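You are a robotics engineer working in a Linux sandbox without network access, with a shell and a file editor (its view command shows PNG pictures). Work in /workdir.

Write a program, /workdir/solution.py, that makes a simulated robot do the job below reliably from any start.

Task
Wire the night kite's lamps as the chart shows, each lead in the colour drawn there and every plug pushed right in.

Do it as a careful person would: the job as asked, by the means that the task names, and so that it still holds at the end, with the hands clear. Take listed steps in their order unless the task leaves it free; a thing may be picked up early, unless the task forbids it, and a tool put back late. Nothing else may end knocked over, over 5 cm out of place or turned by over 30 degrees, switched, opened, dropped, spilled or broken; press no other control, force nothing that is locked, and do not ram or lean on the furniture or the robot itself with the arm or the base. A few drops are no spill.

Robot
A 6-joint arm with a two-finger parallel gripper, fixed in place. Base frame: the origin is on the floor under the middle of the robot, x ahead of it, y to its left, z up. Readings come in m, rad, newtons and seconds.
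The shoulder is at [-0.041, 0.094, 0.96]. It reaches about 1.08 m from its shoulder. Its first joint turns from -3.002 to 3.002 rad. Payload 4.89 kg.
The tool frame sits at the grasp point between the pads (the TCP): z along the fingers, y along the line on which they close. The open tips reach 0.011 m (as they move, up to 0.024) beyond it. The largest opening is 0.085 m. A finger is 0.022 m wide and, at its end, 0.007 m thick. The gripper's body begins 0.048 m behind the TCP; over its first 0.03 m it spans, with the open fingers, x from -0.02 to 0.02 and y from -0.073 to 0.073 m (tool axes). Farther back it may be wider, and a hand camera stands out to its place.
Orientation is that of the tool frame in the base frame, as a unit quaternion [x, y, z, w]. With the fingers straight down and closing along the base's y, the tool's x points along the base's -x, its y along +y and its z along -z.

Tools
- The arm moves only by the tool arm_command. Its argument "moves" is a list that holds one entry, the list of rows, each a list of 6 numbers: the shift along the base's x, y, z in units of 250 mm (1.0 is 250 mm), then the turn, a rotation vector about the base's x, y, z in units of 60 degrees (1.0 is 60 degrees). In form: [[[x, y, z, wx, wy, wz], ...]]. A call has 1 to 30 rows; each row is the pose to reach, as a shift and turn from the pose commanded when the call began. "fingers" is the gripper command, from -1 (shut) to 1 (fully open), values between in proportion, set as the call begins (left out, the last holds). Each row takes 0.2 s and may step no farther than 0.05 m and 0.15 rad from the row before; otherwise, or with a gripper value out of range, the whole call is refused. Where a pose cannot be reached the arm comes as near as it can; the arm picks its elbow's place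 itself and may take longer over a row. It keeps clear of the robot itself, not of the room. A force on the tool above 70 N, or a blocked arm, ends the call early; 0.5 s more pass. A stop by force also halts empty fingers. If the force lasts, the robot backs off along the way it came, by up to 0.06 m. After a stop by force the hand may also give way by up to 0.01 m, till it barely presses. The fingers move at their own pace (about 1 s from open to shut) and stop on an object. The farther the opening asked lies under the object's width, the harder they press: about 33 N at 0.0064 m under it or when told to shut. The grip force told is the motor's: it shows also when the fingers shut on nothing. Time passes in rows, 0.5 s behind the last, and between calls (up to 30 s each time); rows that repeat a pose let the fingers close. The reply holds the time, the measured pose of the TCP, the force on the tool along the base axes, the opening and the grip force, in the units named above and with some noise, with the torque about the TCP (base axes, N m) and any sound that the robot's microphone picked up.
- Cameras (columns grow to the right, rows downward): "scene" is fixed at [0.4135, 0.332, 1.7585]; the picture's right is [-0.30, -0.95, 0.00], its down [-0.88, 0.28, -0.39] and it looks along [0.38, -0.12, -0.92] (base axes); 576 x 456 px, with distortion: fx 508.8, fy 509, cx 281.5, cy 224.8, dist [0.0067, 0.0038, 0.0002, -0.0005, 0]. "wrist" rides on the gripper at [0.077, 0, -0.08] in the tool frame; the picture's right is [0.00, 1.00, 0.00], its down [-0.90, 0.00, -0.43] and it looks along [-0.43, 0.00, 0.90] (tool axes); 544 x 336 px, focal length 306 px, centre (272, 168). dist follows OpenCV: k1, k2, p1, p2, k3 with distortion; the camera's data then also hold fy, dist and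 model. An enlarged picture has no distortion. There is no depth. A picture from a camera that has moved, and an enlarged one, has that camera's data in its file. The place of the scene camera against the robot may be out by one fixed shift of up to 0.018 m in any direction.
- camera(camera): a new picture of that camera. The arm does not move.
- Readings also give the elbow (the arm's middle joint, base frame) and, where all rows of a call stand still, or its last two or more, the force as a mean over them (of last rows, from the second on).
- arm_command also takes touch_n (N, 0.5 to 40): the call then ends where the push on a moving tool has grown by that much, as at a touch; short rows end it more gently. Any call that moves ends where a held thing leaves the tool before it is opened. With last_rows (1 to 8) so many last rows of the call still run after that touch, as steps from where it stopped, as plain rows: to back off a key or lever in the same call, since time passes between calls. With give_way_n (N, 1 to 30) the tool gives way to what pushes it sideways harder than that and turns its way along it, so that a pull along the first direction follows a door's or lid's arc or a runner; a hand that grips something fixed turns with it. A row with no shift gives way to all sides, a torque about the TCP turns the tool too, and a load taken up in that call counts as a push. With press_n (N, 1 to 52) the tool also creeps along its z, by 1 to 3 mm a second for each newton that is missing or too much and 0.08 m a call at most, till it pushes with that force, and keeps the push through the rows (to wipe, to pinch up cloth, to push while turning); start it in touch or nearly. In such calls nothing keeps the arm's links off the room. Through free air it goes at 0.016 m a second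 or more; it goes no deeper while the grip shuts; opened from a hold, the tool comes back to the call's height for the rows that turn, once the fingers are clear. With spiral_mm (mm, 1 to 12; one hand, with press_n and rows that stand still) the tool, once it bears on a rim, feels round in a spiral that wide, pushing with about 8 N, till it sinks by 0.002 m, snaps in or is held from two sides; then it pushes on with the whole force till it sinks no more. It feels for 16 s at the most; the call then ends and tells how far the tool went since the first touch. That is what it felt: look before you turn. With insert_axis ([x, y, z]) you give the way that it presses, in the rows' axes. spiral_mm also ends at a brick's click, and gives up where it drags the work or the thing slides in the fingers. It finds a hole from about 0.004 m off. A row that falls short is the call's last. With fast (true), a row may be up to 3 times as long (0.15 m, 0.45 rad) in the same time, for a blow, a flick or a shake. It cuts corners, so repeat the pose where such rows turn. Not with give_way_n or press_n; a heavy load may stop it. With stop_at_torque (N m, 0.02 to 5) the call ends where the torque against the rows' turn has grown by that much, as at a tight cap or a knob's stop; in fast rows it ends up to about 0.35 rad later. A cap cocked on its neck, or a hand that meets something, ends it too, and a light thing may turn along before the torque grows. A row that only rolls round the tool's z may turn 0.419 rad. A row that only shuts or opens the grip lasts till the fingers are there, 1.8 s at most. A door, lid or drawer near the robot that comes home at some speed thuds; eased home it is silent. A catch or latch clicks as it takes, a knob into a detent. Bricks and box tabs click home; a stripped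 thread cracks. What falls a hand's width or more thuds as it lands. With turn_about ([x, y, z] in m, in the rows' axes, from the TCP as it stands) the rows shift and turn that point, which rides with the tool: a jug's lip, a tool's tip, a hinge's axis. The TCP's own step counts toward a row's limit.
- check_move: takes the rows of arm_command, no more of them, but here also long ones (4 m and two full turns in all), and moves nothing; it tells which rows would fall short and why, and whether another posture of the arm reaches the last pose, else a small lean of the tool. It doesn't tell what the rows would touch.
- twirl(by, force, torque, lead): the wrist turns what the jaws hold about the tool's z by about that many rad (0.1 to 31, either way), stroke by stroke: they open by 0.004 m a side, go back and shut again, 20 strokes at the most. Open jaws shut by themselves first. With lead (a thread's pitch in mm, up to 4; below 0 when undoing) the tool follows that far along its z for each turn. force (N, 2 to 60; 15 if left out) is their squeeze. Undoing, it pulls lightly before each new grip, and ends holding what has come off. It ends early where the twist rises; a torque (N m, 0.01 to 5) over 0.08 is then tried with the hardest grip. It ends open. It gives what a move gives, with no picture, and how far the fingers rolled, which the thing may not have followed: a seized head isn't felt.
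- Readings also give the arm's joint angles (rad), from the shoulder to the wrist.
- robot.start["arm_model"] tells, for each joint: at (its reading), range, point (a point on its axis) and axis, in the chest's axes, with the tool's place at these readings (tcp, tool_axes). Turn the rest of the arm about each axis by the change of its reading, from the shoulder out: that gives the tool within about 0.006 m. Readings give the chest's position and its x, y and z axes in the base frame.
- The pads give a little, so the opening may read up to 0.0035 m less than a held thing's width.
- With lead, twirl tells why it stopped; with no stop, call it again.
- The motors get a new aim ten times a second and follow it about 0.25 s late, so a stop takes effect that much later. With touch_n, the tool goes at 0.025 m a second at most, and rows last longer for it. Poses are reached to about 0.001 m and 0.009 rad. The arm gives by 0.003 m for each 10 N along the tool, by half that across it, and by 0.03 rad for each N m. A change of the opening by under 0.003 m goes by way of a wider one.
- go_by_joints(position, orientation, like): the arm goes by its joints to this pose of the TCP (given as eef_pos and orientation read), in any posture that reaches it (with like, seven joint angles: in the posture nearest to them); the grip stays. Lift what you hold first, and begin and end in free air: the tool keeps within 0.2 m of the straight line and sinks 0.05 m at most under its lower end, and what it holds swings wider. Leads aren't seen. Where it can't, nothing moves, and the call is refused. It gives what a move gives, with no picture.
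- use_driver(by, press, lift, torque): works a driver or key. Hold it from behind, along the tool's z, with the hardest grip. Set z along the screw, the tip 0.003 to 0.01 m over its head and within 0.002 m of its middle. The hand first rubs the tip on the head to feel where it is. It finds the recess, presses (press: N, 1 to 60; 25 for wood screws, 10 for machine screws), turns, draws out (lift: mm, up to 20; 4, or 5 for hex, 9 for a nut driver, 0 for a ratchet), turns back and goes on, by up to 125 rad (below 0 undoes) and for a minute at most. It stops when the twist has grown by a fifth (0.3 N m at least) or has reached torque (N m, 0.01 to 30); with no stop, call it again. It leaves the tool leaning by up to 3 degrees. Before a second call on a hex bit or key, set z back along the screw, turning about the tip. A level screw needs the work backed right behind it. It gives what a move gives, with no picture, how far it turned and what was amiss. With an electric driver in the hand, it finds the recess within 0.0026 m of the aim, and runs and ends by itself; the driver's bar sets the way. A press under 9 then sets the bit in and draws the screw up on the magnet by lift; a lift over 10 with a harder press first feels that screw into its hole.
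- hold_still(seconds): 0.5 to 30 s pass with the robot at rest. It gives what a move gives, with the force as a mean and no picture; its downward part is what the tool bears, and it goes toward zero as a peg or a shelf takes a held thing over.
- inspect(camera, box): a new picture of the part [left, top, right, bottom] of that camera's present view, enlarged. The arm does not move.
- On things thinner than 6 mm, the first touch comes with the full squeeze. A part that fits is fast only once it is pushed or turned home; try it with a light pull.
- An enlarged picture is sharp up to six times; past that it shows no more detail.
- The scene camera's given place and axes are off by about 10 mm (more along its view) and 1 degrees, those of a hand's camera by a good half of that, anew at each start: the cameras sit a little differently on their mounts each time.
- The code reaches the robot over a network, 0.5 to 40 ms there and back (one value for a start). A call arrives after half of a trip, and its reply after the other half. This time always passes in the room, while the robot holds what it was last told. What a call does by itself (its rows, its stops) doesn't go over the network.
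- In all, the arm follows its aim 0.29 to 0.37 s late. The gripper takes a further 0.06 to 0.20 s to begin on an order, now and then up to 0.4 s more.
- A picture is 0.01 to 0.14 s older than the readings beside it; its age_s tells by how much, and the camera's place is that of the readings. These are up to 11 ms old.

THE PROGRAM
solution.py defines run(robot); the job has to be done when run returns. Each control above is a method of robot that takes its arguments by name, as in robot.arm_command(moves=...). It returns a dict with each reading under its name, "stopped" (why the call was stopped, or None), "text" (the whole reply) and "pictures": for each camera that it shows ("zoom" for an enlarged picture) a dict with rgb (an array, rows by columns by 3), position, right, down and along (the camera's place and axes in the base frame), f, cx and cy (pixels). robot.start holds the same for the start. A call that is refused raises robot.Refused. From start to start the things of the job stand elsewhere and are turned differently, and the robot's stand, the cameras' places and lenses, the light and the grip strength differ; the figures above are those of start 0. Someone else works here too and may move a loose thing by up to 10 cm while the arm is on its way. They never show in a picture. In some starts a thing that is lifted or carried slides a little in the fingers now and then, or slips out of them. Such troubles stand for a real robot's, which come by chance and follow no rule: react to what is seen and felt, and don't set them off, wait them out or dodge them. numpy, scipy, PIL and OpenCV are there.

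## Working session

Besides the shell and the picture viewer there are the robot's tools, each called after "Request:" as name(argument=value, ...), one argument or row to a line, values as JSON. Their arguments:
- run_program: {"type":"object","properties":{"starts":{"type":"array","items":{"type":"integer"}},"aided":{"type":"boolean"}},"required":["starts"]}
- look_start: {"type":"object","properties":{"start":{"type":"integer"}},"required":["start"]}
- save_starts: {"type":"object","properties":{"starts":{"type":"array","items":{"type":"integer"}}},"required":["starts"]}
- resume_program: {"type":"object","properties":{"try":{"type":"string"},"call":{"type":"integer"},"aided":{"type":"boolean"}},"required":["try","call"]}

Start 0 reads:
time: 0.0
eef_pos: [0.2836, 0.4393, 1.0353]
orientation: [0.0, 1.0, 0.0, 0.0]
contact_force: [-0.9, -0.4, -0.2]
wrist_torque: [-0.04, 0.0, 0.01]
gripper_width: 0.085
grip_force: 0.1
joint angles: [0.826, -0.005, 0.0, 1.855, 1.85, 1.571, 0.824]
elbow: [0.0496, 0.0029, 1.386]
chest position: [-0.0, -0.0001, 0.96]
chest axes: [[1.0, 0.0, 0.0], [0.0, 1.0, 0.0], [0.0, 0.0, 1.0]]
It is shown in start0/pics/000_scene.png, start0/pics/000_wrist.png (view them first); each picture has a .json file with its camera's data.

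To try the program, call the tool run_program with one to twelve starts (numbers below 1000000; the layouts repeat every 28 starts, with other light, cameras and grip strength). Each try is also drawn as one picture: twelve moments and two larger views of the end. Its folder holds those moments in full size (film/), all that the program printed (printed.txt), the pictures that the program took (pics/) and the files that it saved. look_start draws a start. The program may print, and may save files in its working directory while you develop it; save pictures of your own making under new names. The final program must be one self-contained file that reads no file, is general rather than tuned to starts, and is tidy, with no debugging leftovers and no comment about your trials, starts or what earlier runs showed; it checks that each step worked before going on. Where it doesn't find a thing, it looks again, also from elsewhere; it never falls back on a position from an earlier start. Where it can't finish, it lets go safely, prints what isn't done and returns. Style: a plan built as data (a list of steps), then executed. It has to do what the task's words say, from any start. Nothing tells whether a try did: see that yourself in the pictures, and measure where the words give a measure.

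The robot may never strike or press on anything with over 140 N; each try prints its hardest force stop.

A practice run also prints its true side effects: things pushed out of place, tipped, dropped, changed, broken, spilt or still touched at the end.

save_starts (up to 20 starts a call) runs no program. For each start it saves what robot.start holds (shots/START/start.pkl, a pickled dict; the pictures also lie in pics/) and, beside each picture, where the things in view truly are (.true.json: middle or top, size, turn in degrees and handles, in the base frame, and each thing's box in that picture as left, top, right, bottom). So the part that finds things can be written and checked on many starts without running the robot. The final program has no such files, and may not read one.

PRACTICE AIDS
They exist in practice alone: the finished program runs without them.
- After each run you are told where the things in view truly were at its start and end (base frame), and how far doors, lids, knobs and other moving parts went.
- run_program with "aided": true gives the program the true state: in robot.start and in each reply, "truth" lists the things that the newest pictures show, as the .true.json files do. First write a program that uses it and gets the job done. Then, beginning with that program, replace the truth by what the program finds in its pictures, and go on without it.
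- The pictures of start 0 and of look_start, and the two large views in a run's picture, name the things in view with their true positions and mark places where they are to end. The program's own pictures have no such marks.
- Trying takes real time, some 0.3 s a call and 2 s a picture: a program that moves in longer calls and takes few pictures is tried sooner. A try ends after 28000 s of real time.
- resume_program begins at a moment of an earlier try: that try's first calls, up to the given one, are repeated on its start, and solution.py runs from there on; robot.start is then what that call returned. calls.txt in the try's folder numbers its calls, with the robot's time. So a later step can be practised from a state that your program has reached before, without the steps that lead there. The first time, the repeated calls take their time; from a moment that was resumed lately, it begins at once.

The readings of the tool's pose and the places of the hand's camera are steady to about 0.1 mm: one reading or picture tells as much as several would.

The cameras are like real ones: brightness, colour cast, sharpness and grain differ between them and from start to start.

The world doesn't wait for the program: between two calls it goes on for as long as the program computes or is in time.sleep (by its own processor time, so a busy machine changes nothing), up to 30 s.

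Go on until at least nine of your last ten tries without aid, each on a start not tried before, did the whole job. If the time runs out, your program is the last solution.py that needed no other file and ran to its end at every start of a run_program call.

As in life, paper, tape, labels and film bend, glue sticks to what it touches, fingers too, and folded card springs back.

```bash
cd /workdir; ls -laR . | head -50; cat start0/pics/*.json; nproc; free -g
```

```text
.:
total 16
drwxr-xr-x  4 agent agent 4096 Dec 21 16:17 .
drwxr-xr-x 22 root  root  4096 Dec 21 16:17 ..
drwxr-xr-x  2 agent agent 4096 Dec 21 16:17 pics
drwxr-xr-x  3 agent agent 4096 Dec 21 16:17 start0

./pics:
total 8
drwxr-xr-x 2 agent agent 4096 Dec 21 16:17 .
drwxr-xr-x 4 agent agent 4096 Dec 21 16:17 ..

./start0:
total 12
drwxr-xr-x 3 agent agent 4096 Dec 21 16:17 .
drwxr-xr-x 4 agent agent 4096 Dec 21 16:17 ..
drwxr-xr-x 2 agent agent 4096 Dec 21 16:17 pics

./start0/pics:
total 544
drwxr-xr-x 2 agent agent   4096 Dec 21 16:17 .
drwxr-xr-x 3 agent agent   4096 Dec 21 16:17 ..
-rw-r--r-- 1 agent agent    274 Jan  1  1970 000_scene.json
-rw-r--r-- 1 agent agent 344286 Jan  1  1970 000_scene.png
-rw-r--r-- 1 agent agent    192 Jan  1  1970 000_wrist.json
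-rw-r--r-- 1 agent agent 191421 Jan  1  1970 000_wrist.png
{"position": [0.4135, 0.332, 1.7585], "right": [-0.3013, -0.9535, 0.0], "down": [-0.8767, 0.277, -0.3933], "along": [0.375, -0.1185, -0.9194], "f": 508.8, "cx": 281.5, "cy": 224.8, "fy": 509.0, "dist": [0.0067, 0.0038, 0.0002, -0.0005, 0], "model": "radial", "age_s": 0.112}{"position": [0.2057, 0.44, 1.1146], "right": [-0.0009, 1.0, 0.0005], "down": [0.9028, 0.0006, 0.4302], "along": [0.4302, 0.0009, -0.9028], "f": 306.1, "cx": 272.0, "cy": 168.0, "age_s": 0.03}2
               total        used        free      shared  buff/cache   available
Mem:               3           0           3           0           0           3
Swap:              0           0           0
```

View /workdir/start0/pics/000_scene.png

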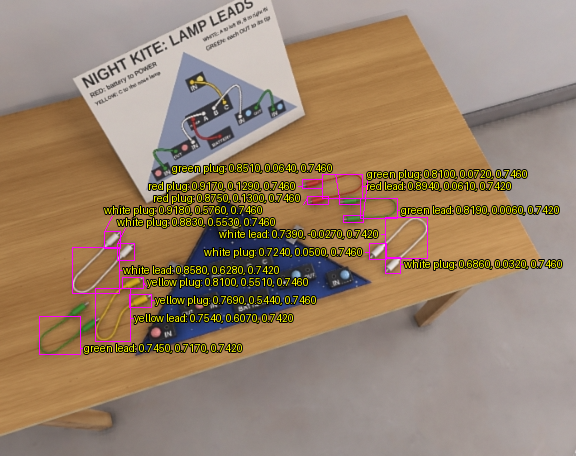

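View /workdir/start0/pics/000_wrist.png

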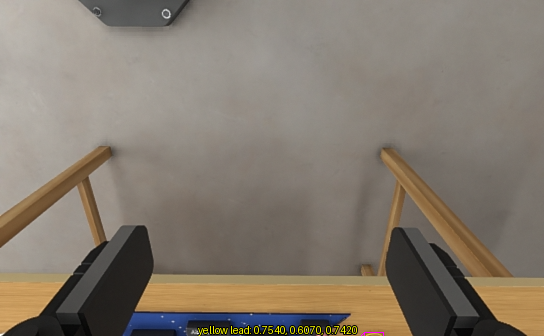

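Request:
save_starts(
  starts=[0,1,2,3,4,5,6,7,8,9,10,11,12,13],
)

```text
shots/0: start.pkl, pics/000_scene.true.json, pics/000_wrist.true.json
shots/1: start.pkl, pics/000_scene.true.json, pics/000_wrist.true.json
shots/2: start.pkl, pics/000_scene.true.json, pics/000_wrist.true.json
shots/3: start.pkl, pics/000_scene.true.json, pics/000_wrist.true.json
shots/4: start.pkl, pics/000_scene.true.json, pics/000_wrist.true.json
shots/5: start.pkl, pics/000_scene.true.json, pics/000_wrist.true.json
shots/6: start.pkl, pics/000_scene.true.json, pics/000_wrist.true.json
shots/7: start.pkl, pics/000_scene.true.json, pics/000_wrist.true.json
shots/8: start.pkl, pics/000_scene.true.json, pics/000_wrist.true.json
shots/9: start.pkl, pics/000_scene.true.json, pics/000_wrist.true.json
shots/10: start.pkl, pics/000_scene.true.json, pics/000_wrist.true.json
shots/11: start.pkl, pics/000_scene.true.json, pics/000_wrist.true.json
shots/12: start.pkl, pics/000_scene.true.json, pics/000_wrist.true.json
shots/13: start.pkl, pics/000_scene.true.json, pics/000_wrist.true.json
```

```bash
cd /workdir; ls -R shots | head -30; cat shots/0/pics/*scene*.true.json; python3 -c "
import pickle
d=pickle.load(open('shots/0/start.pkl','rb'))
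for k,v in d.items():
    if k!='pictures': print(k, v)
print({k:list(v.keys()) for k,v in d['pictures'].items()})
"; python3 -c "import cv2, scipy, numpy, sys; print(cv2.__version__, scipy.__version__, numpy.__version__, sys.version)"; pip list 2>/dev/null
```

```text
shots:
0
1
10
11
12
13
2
3
4
5
6
7
8
9

shots/0:
pics
start.pkl

shots/0/pics:
000_scene.json
000_scene.png
000_scene.true.json
000_wrist.json
000_wrist.png
000_wrist.true.json

shots/1:
pics
{"time_s": 0.0, "things": [{"name": "red lead", "centre": [0.894, 0.061, 0.742], "corners": [[0.916, 0.108, 0.746], [0.874, 0.11, 0.746], [0.882, 0.024, 0.742], [0.908, 0.025, 0.742]], "top_z": 0.746, "box": [322, 174, 362, 198]}, {"name": "red plug", "centre": [0.875, 0.13, 0.746], "size": [0.013, 0.013, 0.046], "yaw": 138.0, "tilt": 90, "foot_top_z": [0.74, 0.753], "box": [307, 196, 328, 204]}, {"name": "red plug", "centre": [0.917, 0.129, 0.746], "size": [0.013, 0.013, 0.046], "yaw": 75.0, "tilt": 90, "foot_top_z": [0.74, 0.753], "box": [302, 179, 322, 188]}, {"name": "yellow lead", "centre": [0.754, 0.607, 0.742], "corners": [[0.728, 0.64, 0.742], [0.713, 0.624, 0.742], [0.765, 0.564, 0.746], [0.807, 0.572, 0.746]], "top_z": 0.746, "box": [95, 288, 130, 341]}, {"name": "yellow plug", "centre": [0.769, 0.544, 0.746], "size": [0.013, 0.013, 0.046], "yaw": 19.0, "tilt": 90, "foot_top_z": [0.74, 0.753], "box": [129, 294, 151, 307]}, {"name": "yellow plug", "centre": [0.81, 0.551, 0.746], "size": [0.013, 0.013, 0.046], "yaw": -178.0, "tilt": 90, "foot_top_z": [0.74, 0.753], "box": [122, 277, 143, 288]}, {"name": "white lead", "centre": [0.739, -0.027, 0.742], "corners": [[0.733, 0.031, 0.746], [0.695, 0.013, 0.746], [0.744, -0.071, 0.742], [0.771, -0.056, 0.742]], "top_z": 0.746, "box": [385, 217, 427, 258]}, {"name":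 "white plug", "centre": [0.686, 0.032, 0.746], "size": [0.013, 0.013, 0.046], "yaw": -169.0, "tilt": 90, "foot_top_z": [0.74, 0.753], "box": [385, 257, 400, 273]}, {"name": "white plug", "centre": [0.724, 0.05, 0.746], "size": [0.013, 0.013, 0.046], "yaw": 67.0, "tilt": 90, "foot_top_z": [0.74, 0.753], "box": [369, 243, 386, 259]}, {"name": "white lead", "centre": [0.858, 0.628, 0.742], "corners": [[0.847, 0.67, 0.742], [0.824, 0.655, 0.742], [0.871, 0.57, 0.746], [0.907, 0.593, 0.746]], "top_z": 0.746, "box": [72, 247, 119, 293]}, {"name": "white plug", "centre": [0.883, 0.553, 0.746], "size": [0.013, 0.013, 0.046], "yaw": 73.0, "tilt": 90, "foot_top_z": [0.74, 0.753], "box": [117, 243, 134, 260]}, {"name": "white plug", "centre": [0.918, 0.576, 0.746], "size": [0.013, 0.013, 0.046], "yaw": -162.0, "tilt": 90, "foot_top_z": [0.74, 0.753], "box": [104, 231, 120, 248]}, {"name": "green lead", "centre": [0.819, 0.006, 0.742], "corners": [[0.806, 0.052, 0.746], [0.798, -0.02, 0.742], [0.826, -0.027, 0.742], [0.847, 0.044, 0.746]], "top_z": 0.746, "box": [360, 198, 397, 218]}, {"name": "green plug", "centre": [0.81, 0.072, 0.746], "size": [0.013, 0.013, 0.046], "yaw": 150.0, "tilt": 90, "foot_top_z": [0.74, 0.753], "box": [343, 215, 363, 222]}, {"name": "green plug", "centre": [0.851, 0.064, 0.746], "size": [0.013, 0.013, 0.046], "yaw": 14.0, "tilt": 90, "foot_top_z": [0.74, 0.753], "box": [339, 198, 360, 204]}, {"name": "green lead", "centre": [0.745, 0.717, 0.742], "corners": [[0.749, 0.749, 0.742], [0.721, 0.737, 0.742], [0.742, 0.669, 0.746], [0.78, 0.685, 0.746]], "top_z": 0.746, "box": [39, 316, 80, 354]}]}stopped None
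text time: 0.0
eef_pos: [0.2836, 0.4393, 1.0353]
orientation: [0.0, 1.0, 0.0, 0.0]
contact_force: [-0.9, -0.4, -0.2]
wrist_torque: [-0.04, 0.0, 0.01]
gripper_width: 0.085
grip_force: 0.1
joint angles: [0.826, -0.005, 0.0, 1.855, 1.85, 1.571, 0.824]
elbow: [0.0496, 0.0029, 1.386]
chest position: [-0.0, -0.0001, 0.96]
chest axes: [[1.0, 0.0, 0.0], [0.0, 1.0, 0.0], [0.0, 0.0, 1.0]]
time 0.0
eef_pos [0.2836, 0.4393, 1.0353]
orientation [0.0, 1.0, 0.0, 0.0]
contact_force [-0.9, -0.4, -0.2]
wrist_torque [-0.04, 0.0, 0.01]
gripper_width 0.085
grip_force 0.1
joint angles [0.826, -0.005, 0.0, 1.855, 1.85, 1.571, 0.824]
elbow [0.0496, 0.0029, 1.386]
chest position [-0.0, -0.0001, 0.96]
chest axes [[1.0, 0.0, 0.0], [0.0, 1.0, 0.0], [0.0, 0.0, 1.0]]
arm_model {'at': [0.82502, -0.00593, 0.0, 1.85528, 1.84953, 1.57132, 0.82449], 'range': [[-2.96706, 2.96706], [-1.65806, 1.95477], [0.0, 0.0], [0.03491, 2.86234], [-1.15192, 4.76475], [-2.96706, 2.96706], [-3.05433, 3.05433]], 'point': [[0.06, 0.0, 0.0], [-0.0414, 0.0936, 0.0], [-0.0414, 0.0936, 0.0], [0.0531, 0.0029, 0.425], [0.3089, 0.2797, 0.3172], [0.2156, 0.3659, 0.3172], [0.2835, 0.4394, 0.2173]], 'axis': [[0.0, 0.0, 1.0], [-0.7345, 0.6786, 0.0], [0.0, 0.0, 0.0], [-0.7345, 0.6786, 0.0], [0.7345, -0.6786, 0.0], [-0.6786, -0.7345, -0.0003], [0.0005, -0.0001, -1.0]], 'slides': [False, False, False, False, False, False, False], 'tcp': [0.2836, 0.4393, 0.0752], 'tool_axes': [[-1.0, -0.0006, -0.0005], [-0.0006, 1.0, -0.0001], [0.0005, -0.0001, -1.0]]}
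{'scene': ['position', 'right', 'down', 'along', 'f', 'cx', 'cy', 'fy', 'dist', 'model', 'age_s', 'rgb'], 'wrist': ['position', 'right', 'down', 'along', 'f', 'cx', 'cy', 'age_s', 'rgb']}
4.12.0 1.16.1 2.3.5 3.13.15 (main, Aug  5 2026, 12:25:43) [GCC 15.3.0]
```

Request:
save_starts(
  starts=[14,15,16,17,18,19,20,21,22,23,24,25,26,27],
)

```text
shots/14: start.pkl, pics/000_scene.true.json, pics/000_wrist.true.json
shots/15: start.pkl, pics/000_scene.true.json, pics/000_wrist.true.json
shots/16: start.pkl, pics/000_scene.true.json, pics/000_wrist.true.json
shots/17: start.pkl, pics/000_scene.true.json, pics/000_wrist.true.json
shots/18: start.pkl, pics/000_scene.true.json, pics/000_wrist.true.json
shots/19: start.pkl, pics/000_scene.true.json, pics/000_wrist.true.json
shots/20: start.pkl, pics/000_scene.true.json, pics/000_wrist.true.json
shots/21: start.pkl, pics/000_scene.true.json, pics/000_wrist.true.json
shots/22: start.pkl, pics/000_scene.true.json, pics/000_wrist.true.json
shots/23: start.pkl, pics/000_scene.true.json, pics/000_wrist.true.json
shots/24: start.pkl, pics/000_scene.true.json, pics/000_wrist.true.json
shots/25: start.pkl, pics/000_scene.true.json, pics/000_wrist.true.json
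shots/26: start.pkl, pics/000_scene.true.json, pics/000_wrist.true.json
shots/27: start.pkl, pics/000_scene.true.json, pics/000_wrist.true.json
```

```bash
cd /workdir; mkdir -p dev v; cat > dev/mont.py <<'E'
import sys, cv2, numpy as np
def montage(ims, cols, out=None):
    h=max(i.shape[0] for i in ims); w=max(i.shape[1] for i in ims)
    rows=(len(ims)+cols-1)//cols
    M=np.zeros((rows*h,cols*w,3),np.uint8)
    for k,i in enumerate(ims):
        if i.ndim==2: i=np.dstack([i]*3)
        M[k//cols*h:k//cols*h+i.shape[0],k%cols*w:k%cols*w+i.shape[1]]=i
    if out: cv2.imwrite(out,M)
    return M
if __name__=='__main__':
    montage([cv2.imread(f) for f in sys.argv[3:]],int(sys.argv[2]),sys.argv[1])
E
python3 dev/mont.py v/a.png 3 shots/{0,1,2,3,4,5,6,7,8}/pics/000_scene.png
```

```text
(no output)
```

View /workdir/v/a.png

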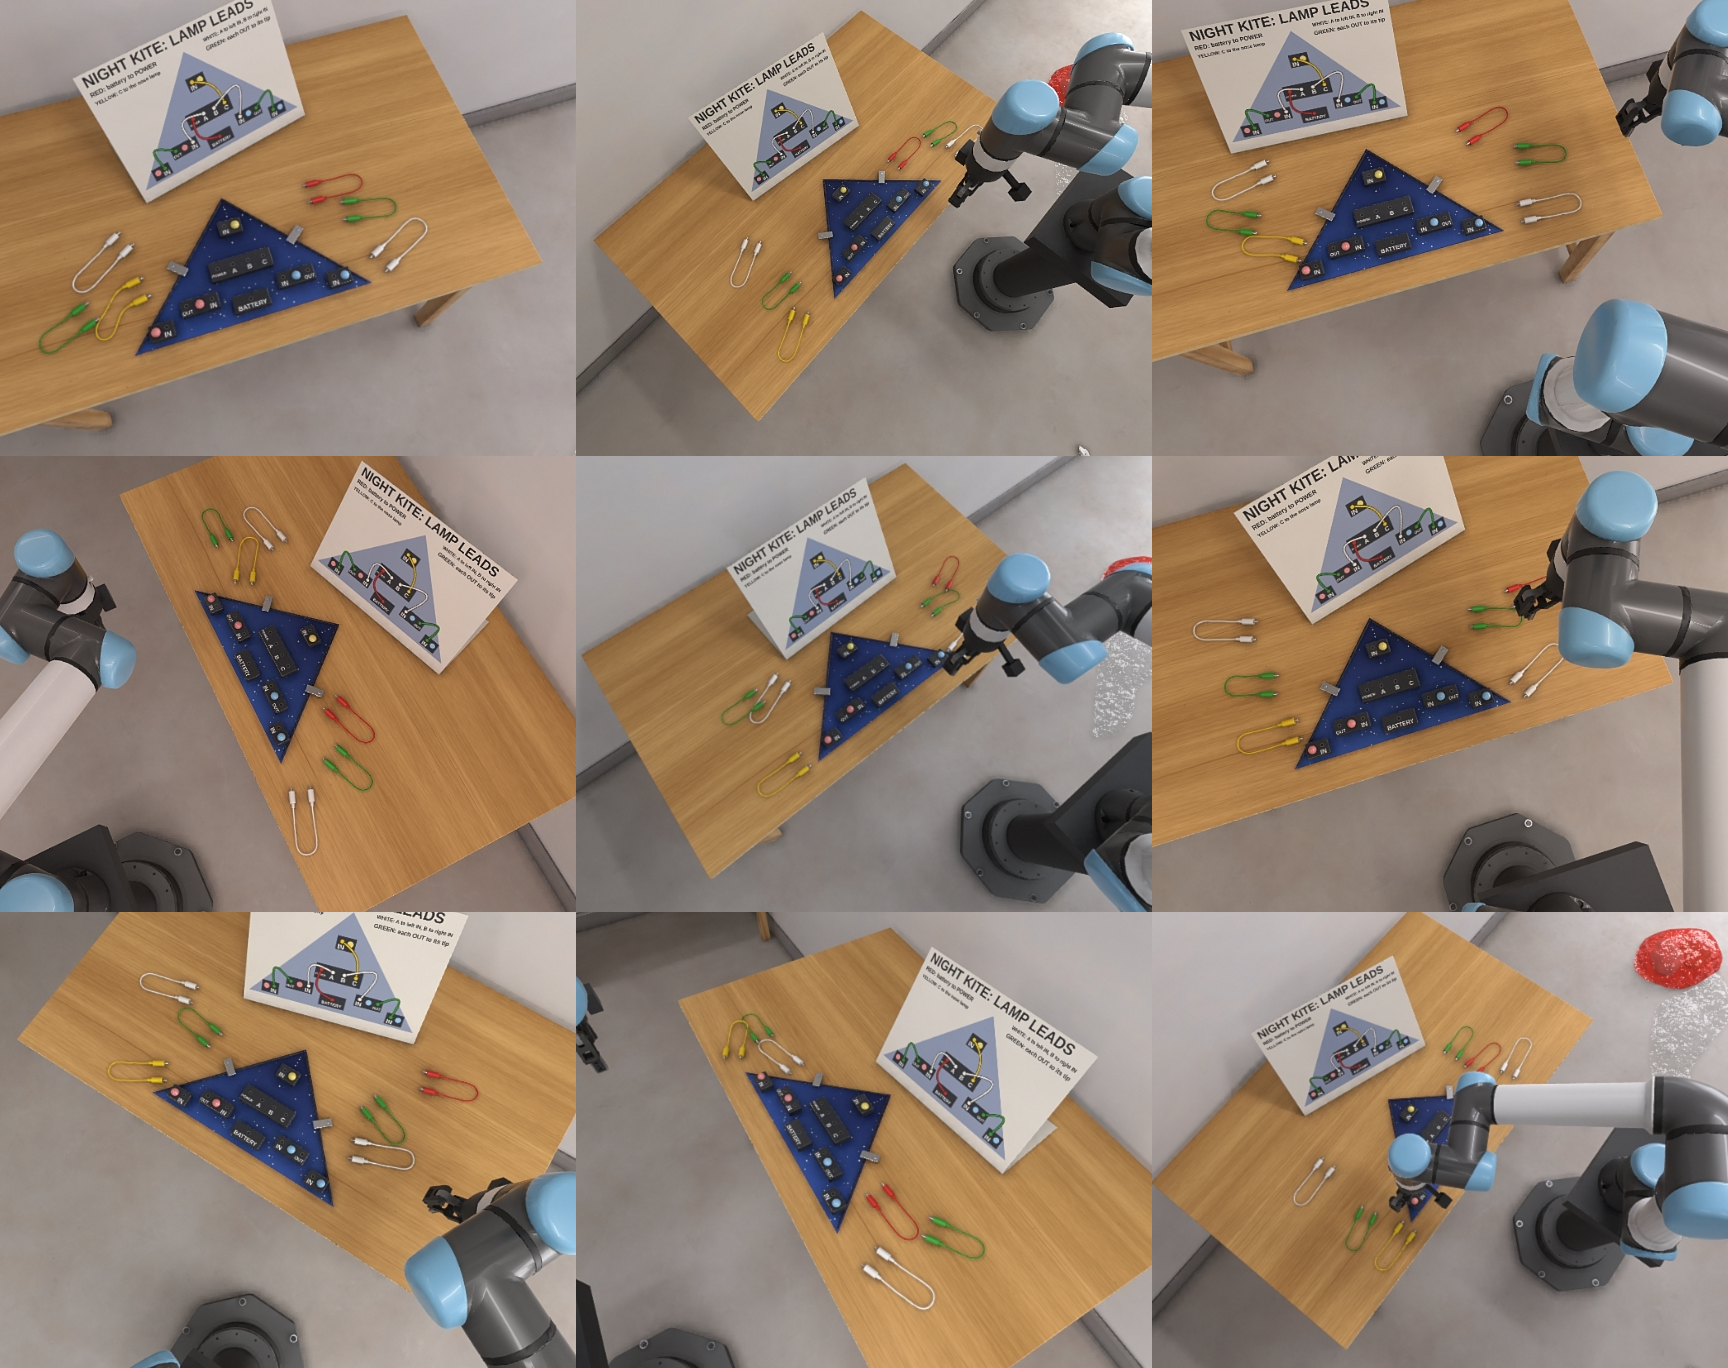

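```bash
cd /workdir; python3 dev/mont.py v/a.png 4 shots/{9,10,11,12,13,14,15,16,17,18,19,20}/pics/000_scene.png; python3 dev/mont.py v/b.png 4 shots/{21,22,23,24,25,26,27}/pics/000_scene.png
python3 - <<'E'
import pickle, json, numpy as np
names=set()
for s in range(28):
    d=pickle.load(open(f'shots/{s}/start.pkl','rb'))
    t=json.load(open(f'shots/{s}/pics/000_scene.true.json'))
    P=np.array([x['centre'] for x in t['things'] if 'plug' in x['name']])
    names|={x['name'] for x in t['things']}
    sc=d['pictures']['scene']; w=d['pictures']['wrist']
    print(s,d['eef_pos'],d['orientation'],'chest',d['chest position'],'n',len(P),P.min(0),P.max(0),'cam',sc['position'],sc['f'],sc['rgb'].shape,w['f'],w['rgb'].shape, w.get('dist'))
print(names)
for s in range(28):
    d=pickle.load(open(f'shots/{s}/start.pkl','rb'))
    print(s,d['joint angles'],d['elbow'],d['chest axes'], d['arm_model']['point'][:2])
E
```

```text
0 [0.2836, 0.4393, 1.0353] [0.0, 1.0, 0.0, 0.0] chest [-0.0, -0.0001, 0.96] n 10 [0.686 0.032 0.746] [0.918 0.576 0.746] cam [0.4135 0.332  1.7585] 508.8 (456, 576, 3) 306.1 (336, 544, 3) None
1 [0.3734, 0.2612, 1.0377] [0.0, 1.0, 0.0, -0.001] chest [0.0, 0.0, 0.9601] n 10 [0.481 0.017 0.746] [0.77  0.735 0.746] cam [0.3451 0.6554 1.7654] 347.0 (456, 576, 3) 306.1 (336, 544, 3) None
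2 [0.5375, -0.1622, 1.0663] [0.0, 1.0, 0.0, 0.0] chest [-0.0, 0.0001, 0.96] n 10 [ 0.522 -0.022  0.746] [0.822 0.574 0.746] cam [0.1348 0.3523 2.0778] 619.4 (456, 576, 3) 306.1 (336, 544, 3) None
3 [0.3446, 0.4182, 1.0262] [0.0, 1.0, 0.0, 0.0] chest [0.0002, 0.0001, 0.96] n 10 [ 0.554 -0.009  0.746] [0.829 0.616 0.746] cam [ 0.4622 -0.1656  2.0847] 592.1 (456, 576, 3) 306.1 (336, 544, 3) None
4 [0.5509, 0.1028, 0.9938] [0.0, 1.0, 0.0, 0.0] chest [-0.0002, -0.0002, 0.9599] n 10 [ 0.604 -0.143  0.746] [0.872 0.518 0.746] cam [0.4427 0.4838 1.7517] 387.7 (456, 576, 3) 306.1 (336, 544, 3) None
5 [0.6024, -0.1224, 1.0744] [0.0, 1.0, 0.0, 0.0] chest [-0.0001, -0.0002, 0.96] n 10 [ 0.525 -0.156  0.746] [0.868 0.459 0.746] cam [0.3965 0.1409 1.819 ] 499.4 (456, 576, 3) 306.1 (336, 544, 3) None
6 [0.6152, -0.1267, 1.0518] [0.0, 1.0, 0.0, 0.0] chest [-0.0002, 0.0, 0.9599] n 10 [ 0.595 -0.012  0.746] [0.948 0.606 0.746] cam [0.4472 0.0892 1.7764] 468.7 (456, 576, 3) 306.1 (336, 544, 3) None
7 [0.3578, 0.4385, 0.9854] [-0.001, 1.0, 0.0, 0.0] chest [0.0, -0.0, 0.96] n 10 [ 0.596 -0.121  0.746] [0.805 0.561 0.746] cam [ 0.489  -0.3004  1.6023] 441.2 (456, 576, 3) 306.1 (336, 544, 3) None
8 [0.4796, 0.3742, 0.9872] [0.0, 1.0, 0.0, 0.0] chest [0.0, 0.0001, 0.96] n 10 [ 0.441 -0.118  0.746] [0.777 0.457 0.746] cam [0.301  0.53   2.1147] 497.1 (456, 576, 3) 306.1 (336, 544, 3) None
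9 [0.4925, -0.024, 0.9904] [0.0, 1.0, 0.0, 0.0] chest [0.0001, -0.0001, 0.9598] n 10 [0.505 0.001 0.746] [0.803 0.612 0.747] cam [0.3031 0.367  1.775 ] 394.7 (456, 576, 3) 306.1 (336, 544, 3) None
10 [0.4564, 0.1832, 1.0631] [0.0, 1.0, 0.0, 0.0] chest [0.0, 0.0, 0.96] n 10 [ 0.601 -0.145  0.746] [0.832 0.488 0.746] cam [ 0.28   -0.4561  1.3692] 499.3 (456, 576, 3) 306.1 (336, 544, 3) None
11 [0.5909, -0.2348, 0.9875] [0.0, 1.0, 0.0, 0.0] chest [-0.0, -0.0, 0.9599] n 10 [ 0.519 -0.127  0.746] [0.807 0.565 0.746] cam [0.2955 0.4106 1.7776] 370.6 (456, 576, 3) 306.1 (336, 544, 3) None
12 [0.3069, 0.3514, 1.0596] [0.0, 1.0, 0.0, 0.0] chest [-0.0001, 0.0002, 0.9599] n 10 [ 0.465 -0.075  0.746] [0.739 0.55  0.746] cam [ 0.242  -0.4653  1.377 ] 501.3 (456, 576, 3) 306.1 (336, 544, 3) None
13 [0.4269, -0.1564, 1.0057] [0.0, 1.0, 0.0, 0.0] chest [-0.0001, -0.0001, 0.96] n 10 [0.604 0.063 0.746] [0.799 0.621 0.746] cam [0.3357 0.2828 1.7896] 464.9 (456, 576, 3) 306.1 (336, 544, 3) None
14 [0.4563, -0.037, 1.0024] [-0.001, 1.0, -0.001, 0.0] chest [-0.0, -0.0001, 0.96] n 10 [ 0.669 -0.164  0.746] [0.934 0.517 0.746] cam [0.5325 0.0701 1.7817] 549.0 (456, 576, 3) 306.1 (336, 544, 3) None
15 [0.5317, 0.1761, 1.0195] [0.0, 1.0, 0.0, 0.0] chest [0.0, 0.0001, 0.9603] n 10 [ 0.563 -0.068  0.746] [0.842 0.591 0.746] cam [ 0.5724 -0.0897  1.7618] 390.0 (456, 576, 3) 306.1 (336, 544, 3) None
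16 [0.5135, -0.3057, 1.0415] [0.0, 1.0, 0.0, 0.0] chest [-0.0001, 0.0002, 0.9598] n 10 [ 0.568 -0.084  0.746] [0.844 0.602 0.747] cam [0.2816 0.0581 2.1889] 619.4 (456, 576, 3) 306.1 (336, 544, 3) None
17 [0.4642, 0.208, 1.0193] [0.0, 1.0, 0.0, 0.0] chest [-0.0001, 0.0001, 0.96] n 10 [ 0.543 -0.041  0.746] [0.846 0.577 0.747] cam [0.426  0.1965 1.7848] 495.0 (456, 576, 3) 306.1 (336, 544, 3) None
18 [0.579, -0.258, 1.0924] [0.0, 1.0, -0.001, 0.0] chest [0.0001, -0.0001, 0.9601] n 10 [ 0.479 -0.058  0.746] [0.847 0.521 0.746] cam [0.3627 0.0829 1.8315] 480.6 (456, 576, 3) 306.1 (336, 544, 3) None
19 [0.4673, -0.1534, 1.0253] [0.0, 1.0, 0.0, 0.0] chest [-0.0001, 0.0001, 0.9599] n 10 [ 0.601 -0.027  0.746] [0.887 0.575 0.746] cam [0.4806 0.3356 1.7937] 422.6 (456, 576, 3) 306.1 (336, 544, 3) None
20 [0.3661, 0.5196, 1.0262] [0.0, 1.0, 0.0, 0.0] chest [-0.0002, 0.0, 0.9599] n 10 [0.674 0.021 0.746] [0.828 0.704 0.746] cam [0.4042 0.4005 1.7799] 496.4 (456, 576, 3) 306.1 (336, 544, 3) None
21 [0.3648, 0.4709, 0.9898] [-0.001, 1.0, 0.0, 0.0] chest [0.0001, 0.0001, 0.96] n 10 [ 0.495 -0.124  0.746] [0.665 0.518 0.746] cam [ 0.354  -0.0626  1.7266] 479.9 (456, 576, 3) 306.1 (336, 544, 3) None
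22 [0.6284, -0.1356, 1.0589] [0.0, 1.0, 0.0, 0.0] chest [0.0001, 0.0, 0.96] n 10 [ 0.498 -0.024  0.746] [0.783 0.602 0.746] cam [0.3148 0.3522 1.8273] 454.2 (456, 576, 3) 306.1 (336, 544, 3) None
23 [0.5495, 0.2582, 1.0164] [0.0, 1.0, 0.0, 0.0] chest [0.0001, -0.0, 0.9601] n 10 [ 0.48  -0.005  0.746] [0.79  0.574 0.747] cam [0.2958 0.9303 1.9153] 597.3 (456, 576, 3) 306.1 (336, 544, 3) None
24 [0.5558, 0.0685, 1.0563] [0.0, 1.0, -0.001, 0.0] chest [0.0002, 0.0002, 0.9601] n 10 [ 0.507 -0.042  0.746] [0.865 0.651 0.746] cam [0.3723 0.37   1.808 ] 386.0 (456, 576, 3) 306.1 (336, 544, 3) None
25 [0.527, 0.1361, 1.0613] [0.0, 1.0, 0.0, 0.0] chest [0.0001, 0.0001, 0.9601] n 10 [ 0.556 -0.056  0.746] [0.908 0.541 0.746] cam [0.4548 0.1633 1.824 ] 549.3 (456, 576, 3) 306.1 (336, 544, 3) None
26 [0.5263, 0.1921, 1.007] [0.0, 1.0, 0.0, 0.0] chest [-0.0001, -0.0001, 0.9599] n 10 [ 0.616 -0.14   0.746] [0.887 0.421 0.746] cam [0.5233 0.078  1.7669] 533.7 (456, 576, 3) 306.1 (336, 544, 3) None
27 [0.3241, 0.4294, 1.0058] [-0.001, 1.0, 0.0, 0.0] chest [0.0, 0.0, 0.9601] n 10 [ 0.527 -0.097  0.746] [0.831 0.593 0.746] cam [0.3592 0.22   1.8097] 487.4 (456, 576, 3) 306.1 (336, 544, 3) None
{'white lead', 'green lead', 'red lead', 'green plug', 'white plug', 'yellow plug', 'yellow lead', 'red plug'}
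0 [0.826, -0.005, 0.0, 1.855, 1.85, 1.571, 0.824] [0.0496, 0.0029, 1.386] [[1.0, 0.0, 0.0], [0.0, 1.0, 0.0], [0.0, 0.0, 1.0]] [[0.06, 0.0, 0.0], [-0.0414, 0.0936, 0.0]]
1 [0.36, -0.225, 0.0, 2.04, 1.813, 1.569, 0.358] [-0.0313, -0.0279, 1.3726] [[1.0, 0.0, 0.0], [0.0, 1.0, 0.0], [0.0, 0.0, 1.0]] [[0.06, 0.0, 0.0], [0.0115, 0.1292, 0.0]]
2 [-0.597, 0.003, 0.0, 1.765, 1.768, 1.571, -0.597] [0.062, 0.0074, 1.3846] [[1.0, 0.0, 0.0], [0.0, 1.0, 0.0], [0.0, 0.0, 1.0]] [[0.06, 0.0, 0.0], [0.1375, 0.1142, 0.0]]
3 [0.705, 0.031, 0.0, 1.841, 1.873, 1.571, 0.703] [0.0641, 0.0142, 1.3845] [[1.0, 0.0, 0.0], [0.0, 1.0, 0.0], [0.0, 0.0, 1.0]] [[0.06, 0.0, 0.0], [-0.0294, 0.1051, 0.0]]
4 [-0.065, 0.047, 0.0, 1.911, 1.96, 1.571, -0.065] [0.0812, 0.0075, 1.3848] [[1.0, 0.0, 0.0], [0.0, 1.0, 0.0], [0.0, 0.0, 1.0]] [[0.06, 0.0, 0.0], [0.0688, 0.1377, 0.0]]
5 [-0.466, 0.126, 0.0, 1.613, 1.738, 1.571, -0.466] [0.1097, -0.0189, 1.3824] [[1.0, 0.0, 0.0], [0.0, 1.0, 0.0], [0.0, 0.0, 1.0]] [[0.06, 0.0, 0.0], [0.122, 0.1233, 0.0]]
6 [-0.463, 0.168, 0.0, 1.623, 1.791, 1.571, -0.463] [0.1262, -0.0243, 1.377] [[1.0, 0.0, 0.0], [0.0, 1.0, 0.0], [0.0, 0.0, 1.0]] [[0.06, 0.0, 0.0], [0.1215, 0.1235, 0.0]]
7 [0.719, 0.124, 0.0, 1.852, 1.976, 1.571, 0.717] [0.0951, 0.0439, 1.3832] [[1.0, 0.0, 0.0], [0.0, 1.0, 0.0], [0.0, 0.0, 1.0]] [[0.06, 0.0, 0.0], [-0.0308, 0.1039, 0.0]]
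8 [0.487, 0.195, 0.0, 1.761, 1.957, 1.571, 0.487] [0.1272, 0.0449, 1.3761] [[1.0, 0.0, 0.0], [0.0, 1.0, 0.0], [0.0, 0.0, 1.0]] [[0.06, 0.0, 0.0], [-0.0046, 0.1219, 0.0]]
9 [-0.37, -0.119, 0.0, 2.08, 1.963, 1.571, -0.372] [0.0153, 0.0273, 1.3833] [[1.0, 0.0, 0.0], [0.0, 1.0, 0.0], [0.0, 0.0, 1.0]] [[0.06, 0.0, 0.0], [0.1099, 0.1287, 0.0]]
10 [0.12, -0.164, 0.0, 1.925, 1.761, 1.571, 0.12] [-0.0092, 0.0, 1.3799] [[1.0, 0.0, 0.0], [0.0, 1.0, 0.0], [0.0, 0.0, 1.0]] [[0.06, 0.0, 0.0], [0.0434, 0.137, 0.0]]
11 [-0.649, 0.237, 0.0, 1.709, 1.946, 1.571, -0.649] [0.1458, -0.0548, 1.371] [[1.0, 0.0, 0.0], [0.0, 1.0, 0.0], [0.0, 0.0, 1.0]] [[0.06, 0.0, 0.0], [0.1434, 0.11, 0.0]]
12 [0.641, -0.182, 0.0, 1.95, 1.768, 1.571, 0.641] [-0.0062, -0.04, 1.3755] [[1.0, 0.0, 0.0], [0.0, 1.0, 0.0], [0.0, 0.0, 1.0]] [[0.06, 0.0, 0.0], [-0.0225, 0.1106, 0.0]]
13 [-0.745, -0.227, 0.0, 2.126, 1.899, 1.571, -0.745] [-0.008, 0.0696, 1.3725] [[1.0, 0.0, 0.0], [0.0, 1.0, 0.0], [0.0, 0.0, 1.0]] [[0.06, 0.0, 0.0], [0.1536, 0.1014, 0.0]]
14 [-0.436, -0.227, 0.0, 2.135, 1.909, 1.571, -0.438] [-0.0239, 0.0489, 1.3739] [[1.0, 0.0, 0.0], [0.0, 1.0, 0.0], [0.0, 0.0, 1.0]] [[0.06, 0.0, 0.0], [0.1183, 0.1251, 0.0]]
15 [0.087, 0.031, 0.0, 1.859, 1.89, 1.571, 0.087] [0.0714, 0.0061, 1.3836] [[1.0, 0.0, 0.0], [0.0, 1.0, 0.0], [0.0, 0.0, 1.0]] [[0.06, 0.0, 0.0], [0.0479, 0.1375, 0.0]]
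16 [-0.841, 0.12, 0.0, 1.705, 1.824, 1.571, -0.841] [0.0997, -0.0312, 1.3833] [[1.0, 0.0, 0.0], [0.0, 1.0, 0.0], [0.0, 0.0, 1.0]] [[0.06, 0.0, 0.0], [0.1628, 0.092, 0.0]]
17 [0.176, -0.091, 0.0, 1.977, 1.887, 1.571, 0.176] [0.0205, 0.0013, 1.384] [[1.0, 0.0, 0.0], [0.0, 1.0, 0.0], [0.0, 0.0, 1.0]] [[0.06, 0.0, 0.0], [0.0359, 0.1359, 0.0]]
18 [-0.695, 0.175, 0.0, 1.508, 1.684, 1.571, -0.695] [0.1203, -0.044, 1.3792] [[1.0, 0.0, 0.0], [0.0, 1.0, 0.0], [0.0, 0.0, 1.0]] [[0.06, 0.0, 0.0], [0.1483, 0.106, 0.0]]
19 [-0.672, -0.145, 0.0, 2.009, 1.864, 1.571, -0.674] [0.0151, 0.0457, 1.3791] [[1.0, 0.0, 0.0], [0.0, 1.0, 0.0], [0.0, 0.0, 1.0]] [[0.06, 0.0, 0.0], [0.146, 0.1079, 0.0]]
20 [0.815, 0.26, 0.0, 1.574, 1.834, 1.571, 0.813] [0.1318, 0.0859, 1.3712] [[1.0, 0.0, 0.0], [0.0, 1.0, 0.0], [0.0, 0.0, 1.0]] [[0.06, 0.0, 0.0], [-0.0404, 0.0947, 0.0]]
21 [0.756, 0.192, 0.0, 1.759, 1.951, 1.571, 0.754] [0.1127, 0.061, 1.3773] [[1.0, 0.0, 0.0], [0.0, 1.0, 0.0], [0.0, 0.0, 1.0]] [[0.06, 0.0, 0.0], [-0.0346, 0.1005, 0.0]]
22 [-0.464, 0.199, 0.0, 1.566, 1.766, 1.571, -0.464] [0.1381, -0.0316, 1.3765] [[1.0, 0.0, 0.0], [0.0, 1.0, 0.0], [0.0, 0.0, 1.0]] [[0.06, 0.0, 0.0], [0.1219, 0.1233, 0.0]]
23 [0.241, 0.152, 0.0, 1.735, 1.887, 1.571, 0.241] [0.1205, 0.0224, 1.3806] [[1.0, 0.0, 0.0], [0.0, 1.0, 0.0], [0.0, 0.0, 1.0]] [[0.06, 0.0, 0.0], [0.0271, 0.134, 0.0]]
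24 [-0.133, 0.0, 0.0, 1.792, 1.794, 1.573, -0.133] [0.06, 0.0061, 1.3848] [[1.0, 0.0, 0.0], [0.0, 1.0, 0.0], [0.0, 0.0, 1.0]] [[0.06, 0.0, 0.0], [0.0783, 0.1368, 0.0]]
25 [0.005, -0.037, 0.0, 1.817, 1.78, 1.571, 0.005] [0.0448, 0.0058, 1.3819] [[1.0, 0.0, 0.0], [0.0, 1.0, 0.0], [0.0, 0.0, 1.0]] [[0.06, 0.0, 0.0], [0.0594, 0.138, 0.0]]
26 [0.122, 0.044, 0.0, 1.88, 1.923, 1.571, 0.122] [0.078, 0.0116, 1.3867] [[1.0, 0.0, 0.0], [0.0, 1.0, 0.0], [0.0, 0.0, 1.0]] [[0.06, 0.0, 0.0], [0.0432, 0.137, 0.0]]
27 [0.75, 0.044, 0.0, 1.883, 1.927, 1.571, 0.749] [0.07, 0.0187, 1.3888] [[1.0, 0.0, 0.0], [0.0, 1.0, 0.0], [0.0, 0.0, 1.0]] [[0.06, 0.0, 0.0], [-0.0341, 0.1009, 0.0]]
```

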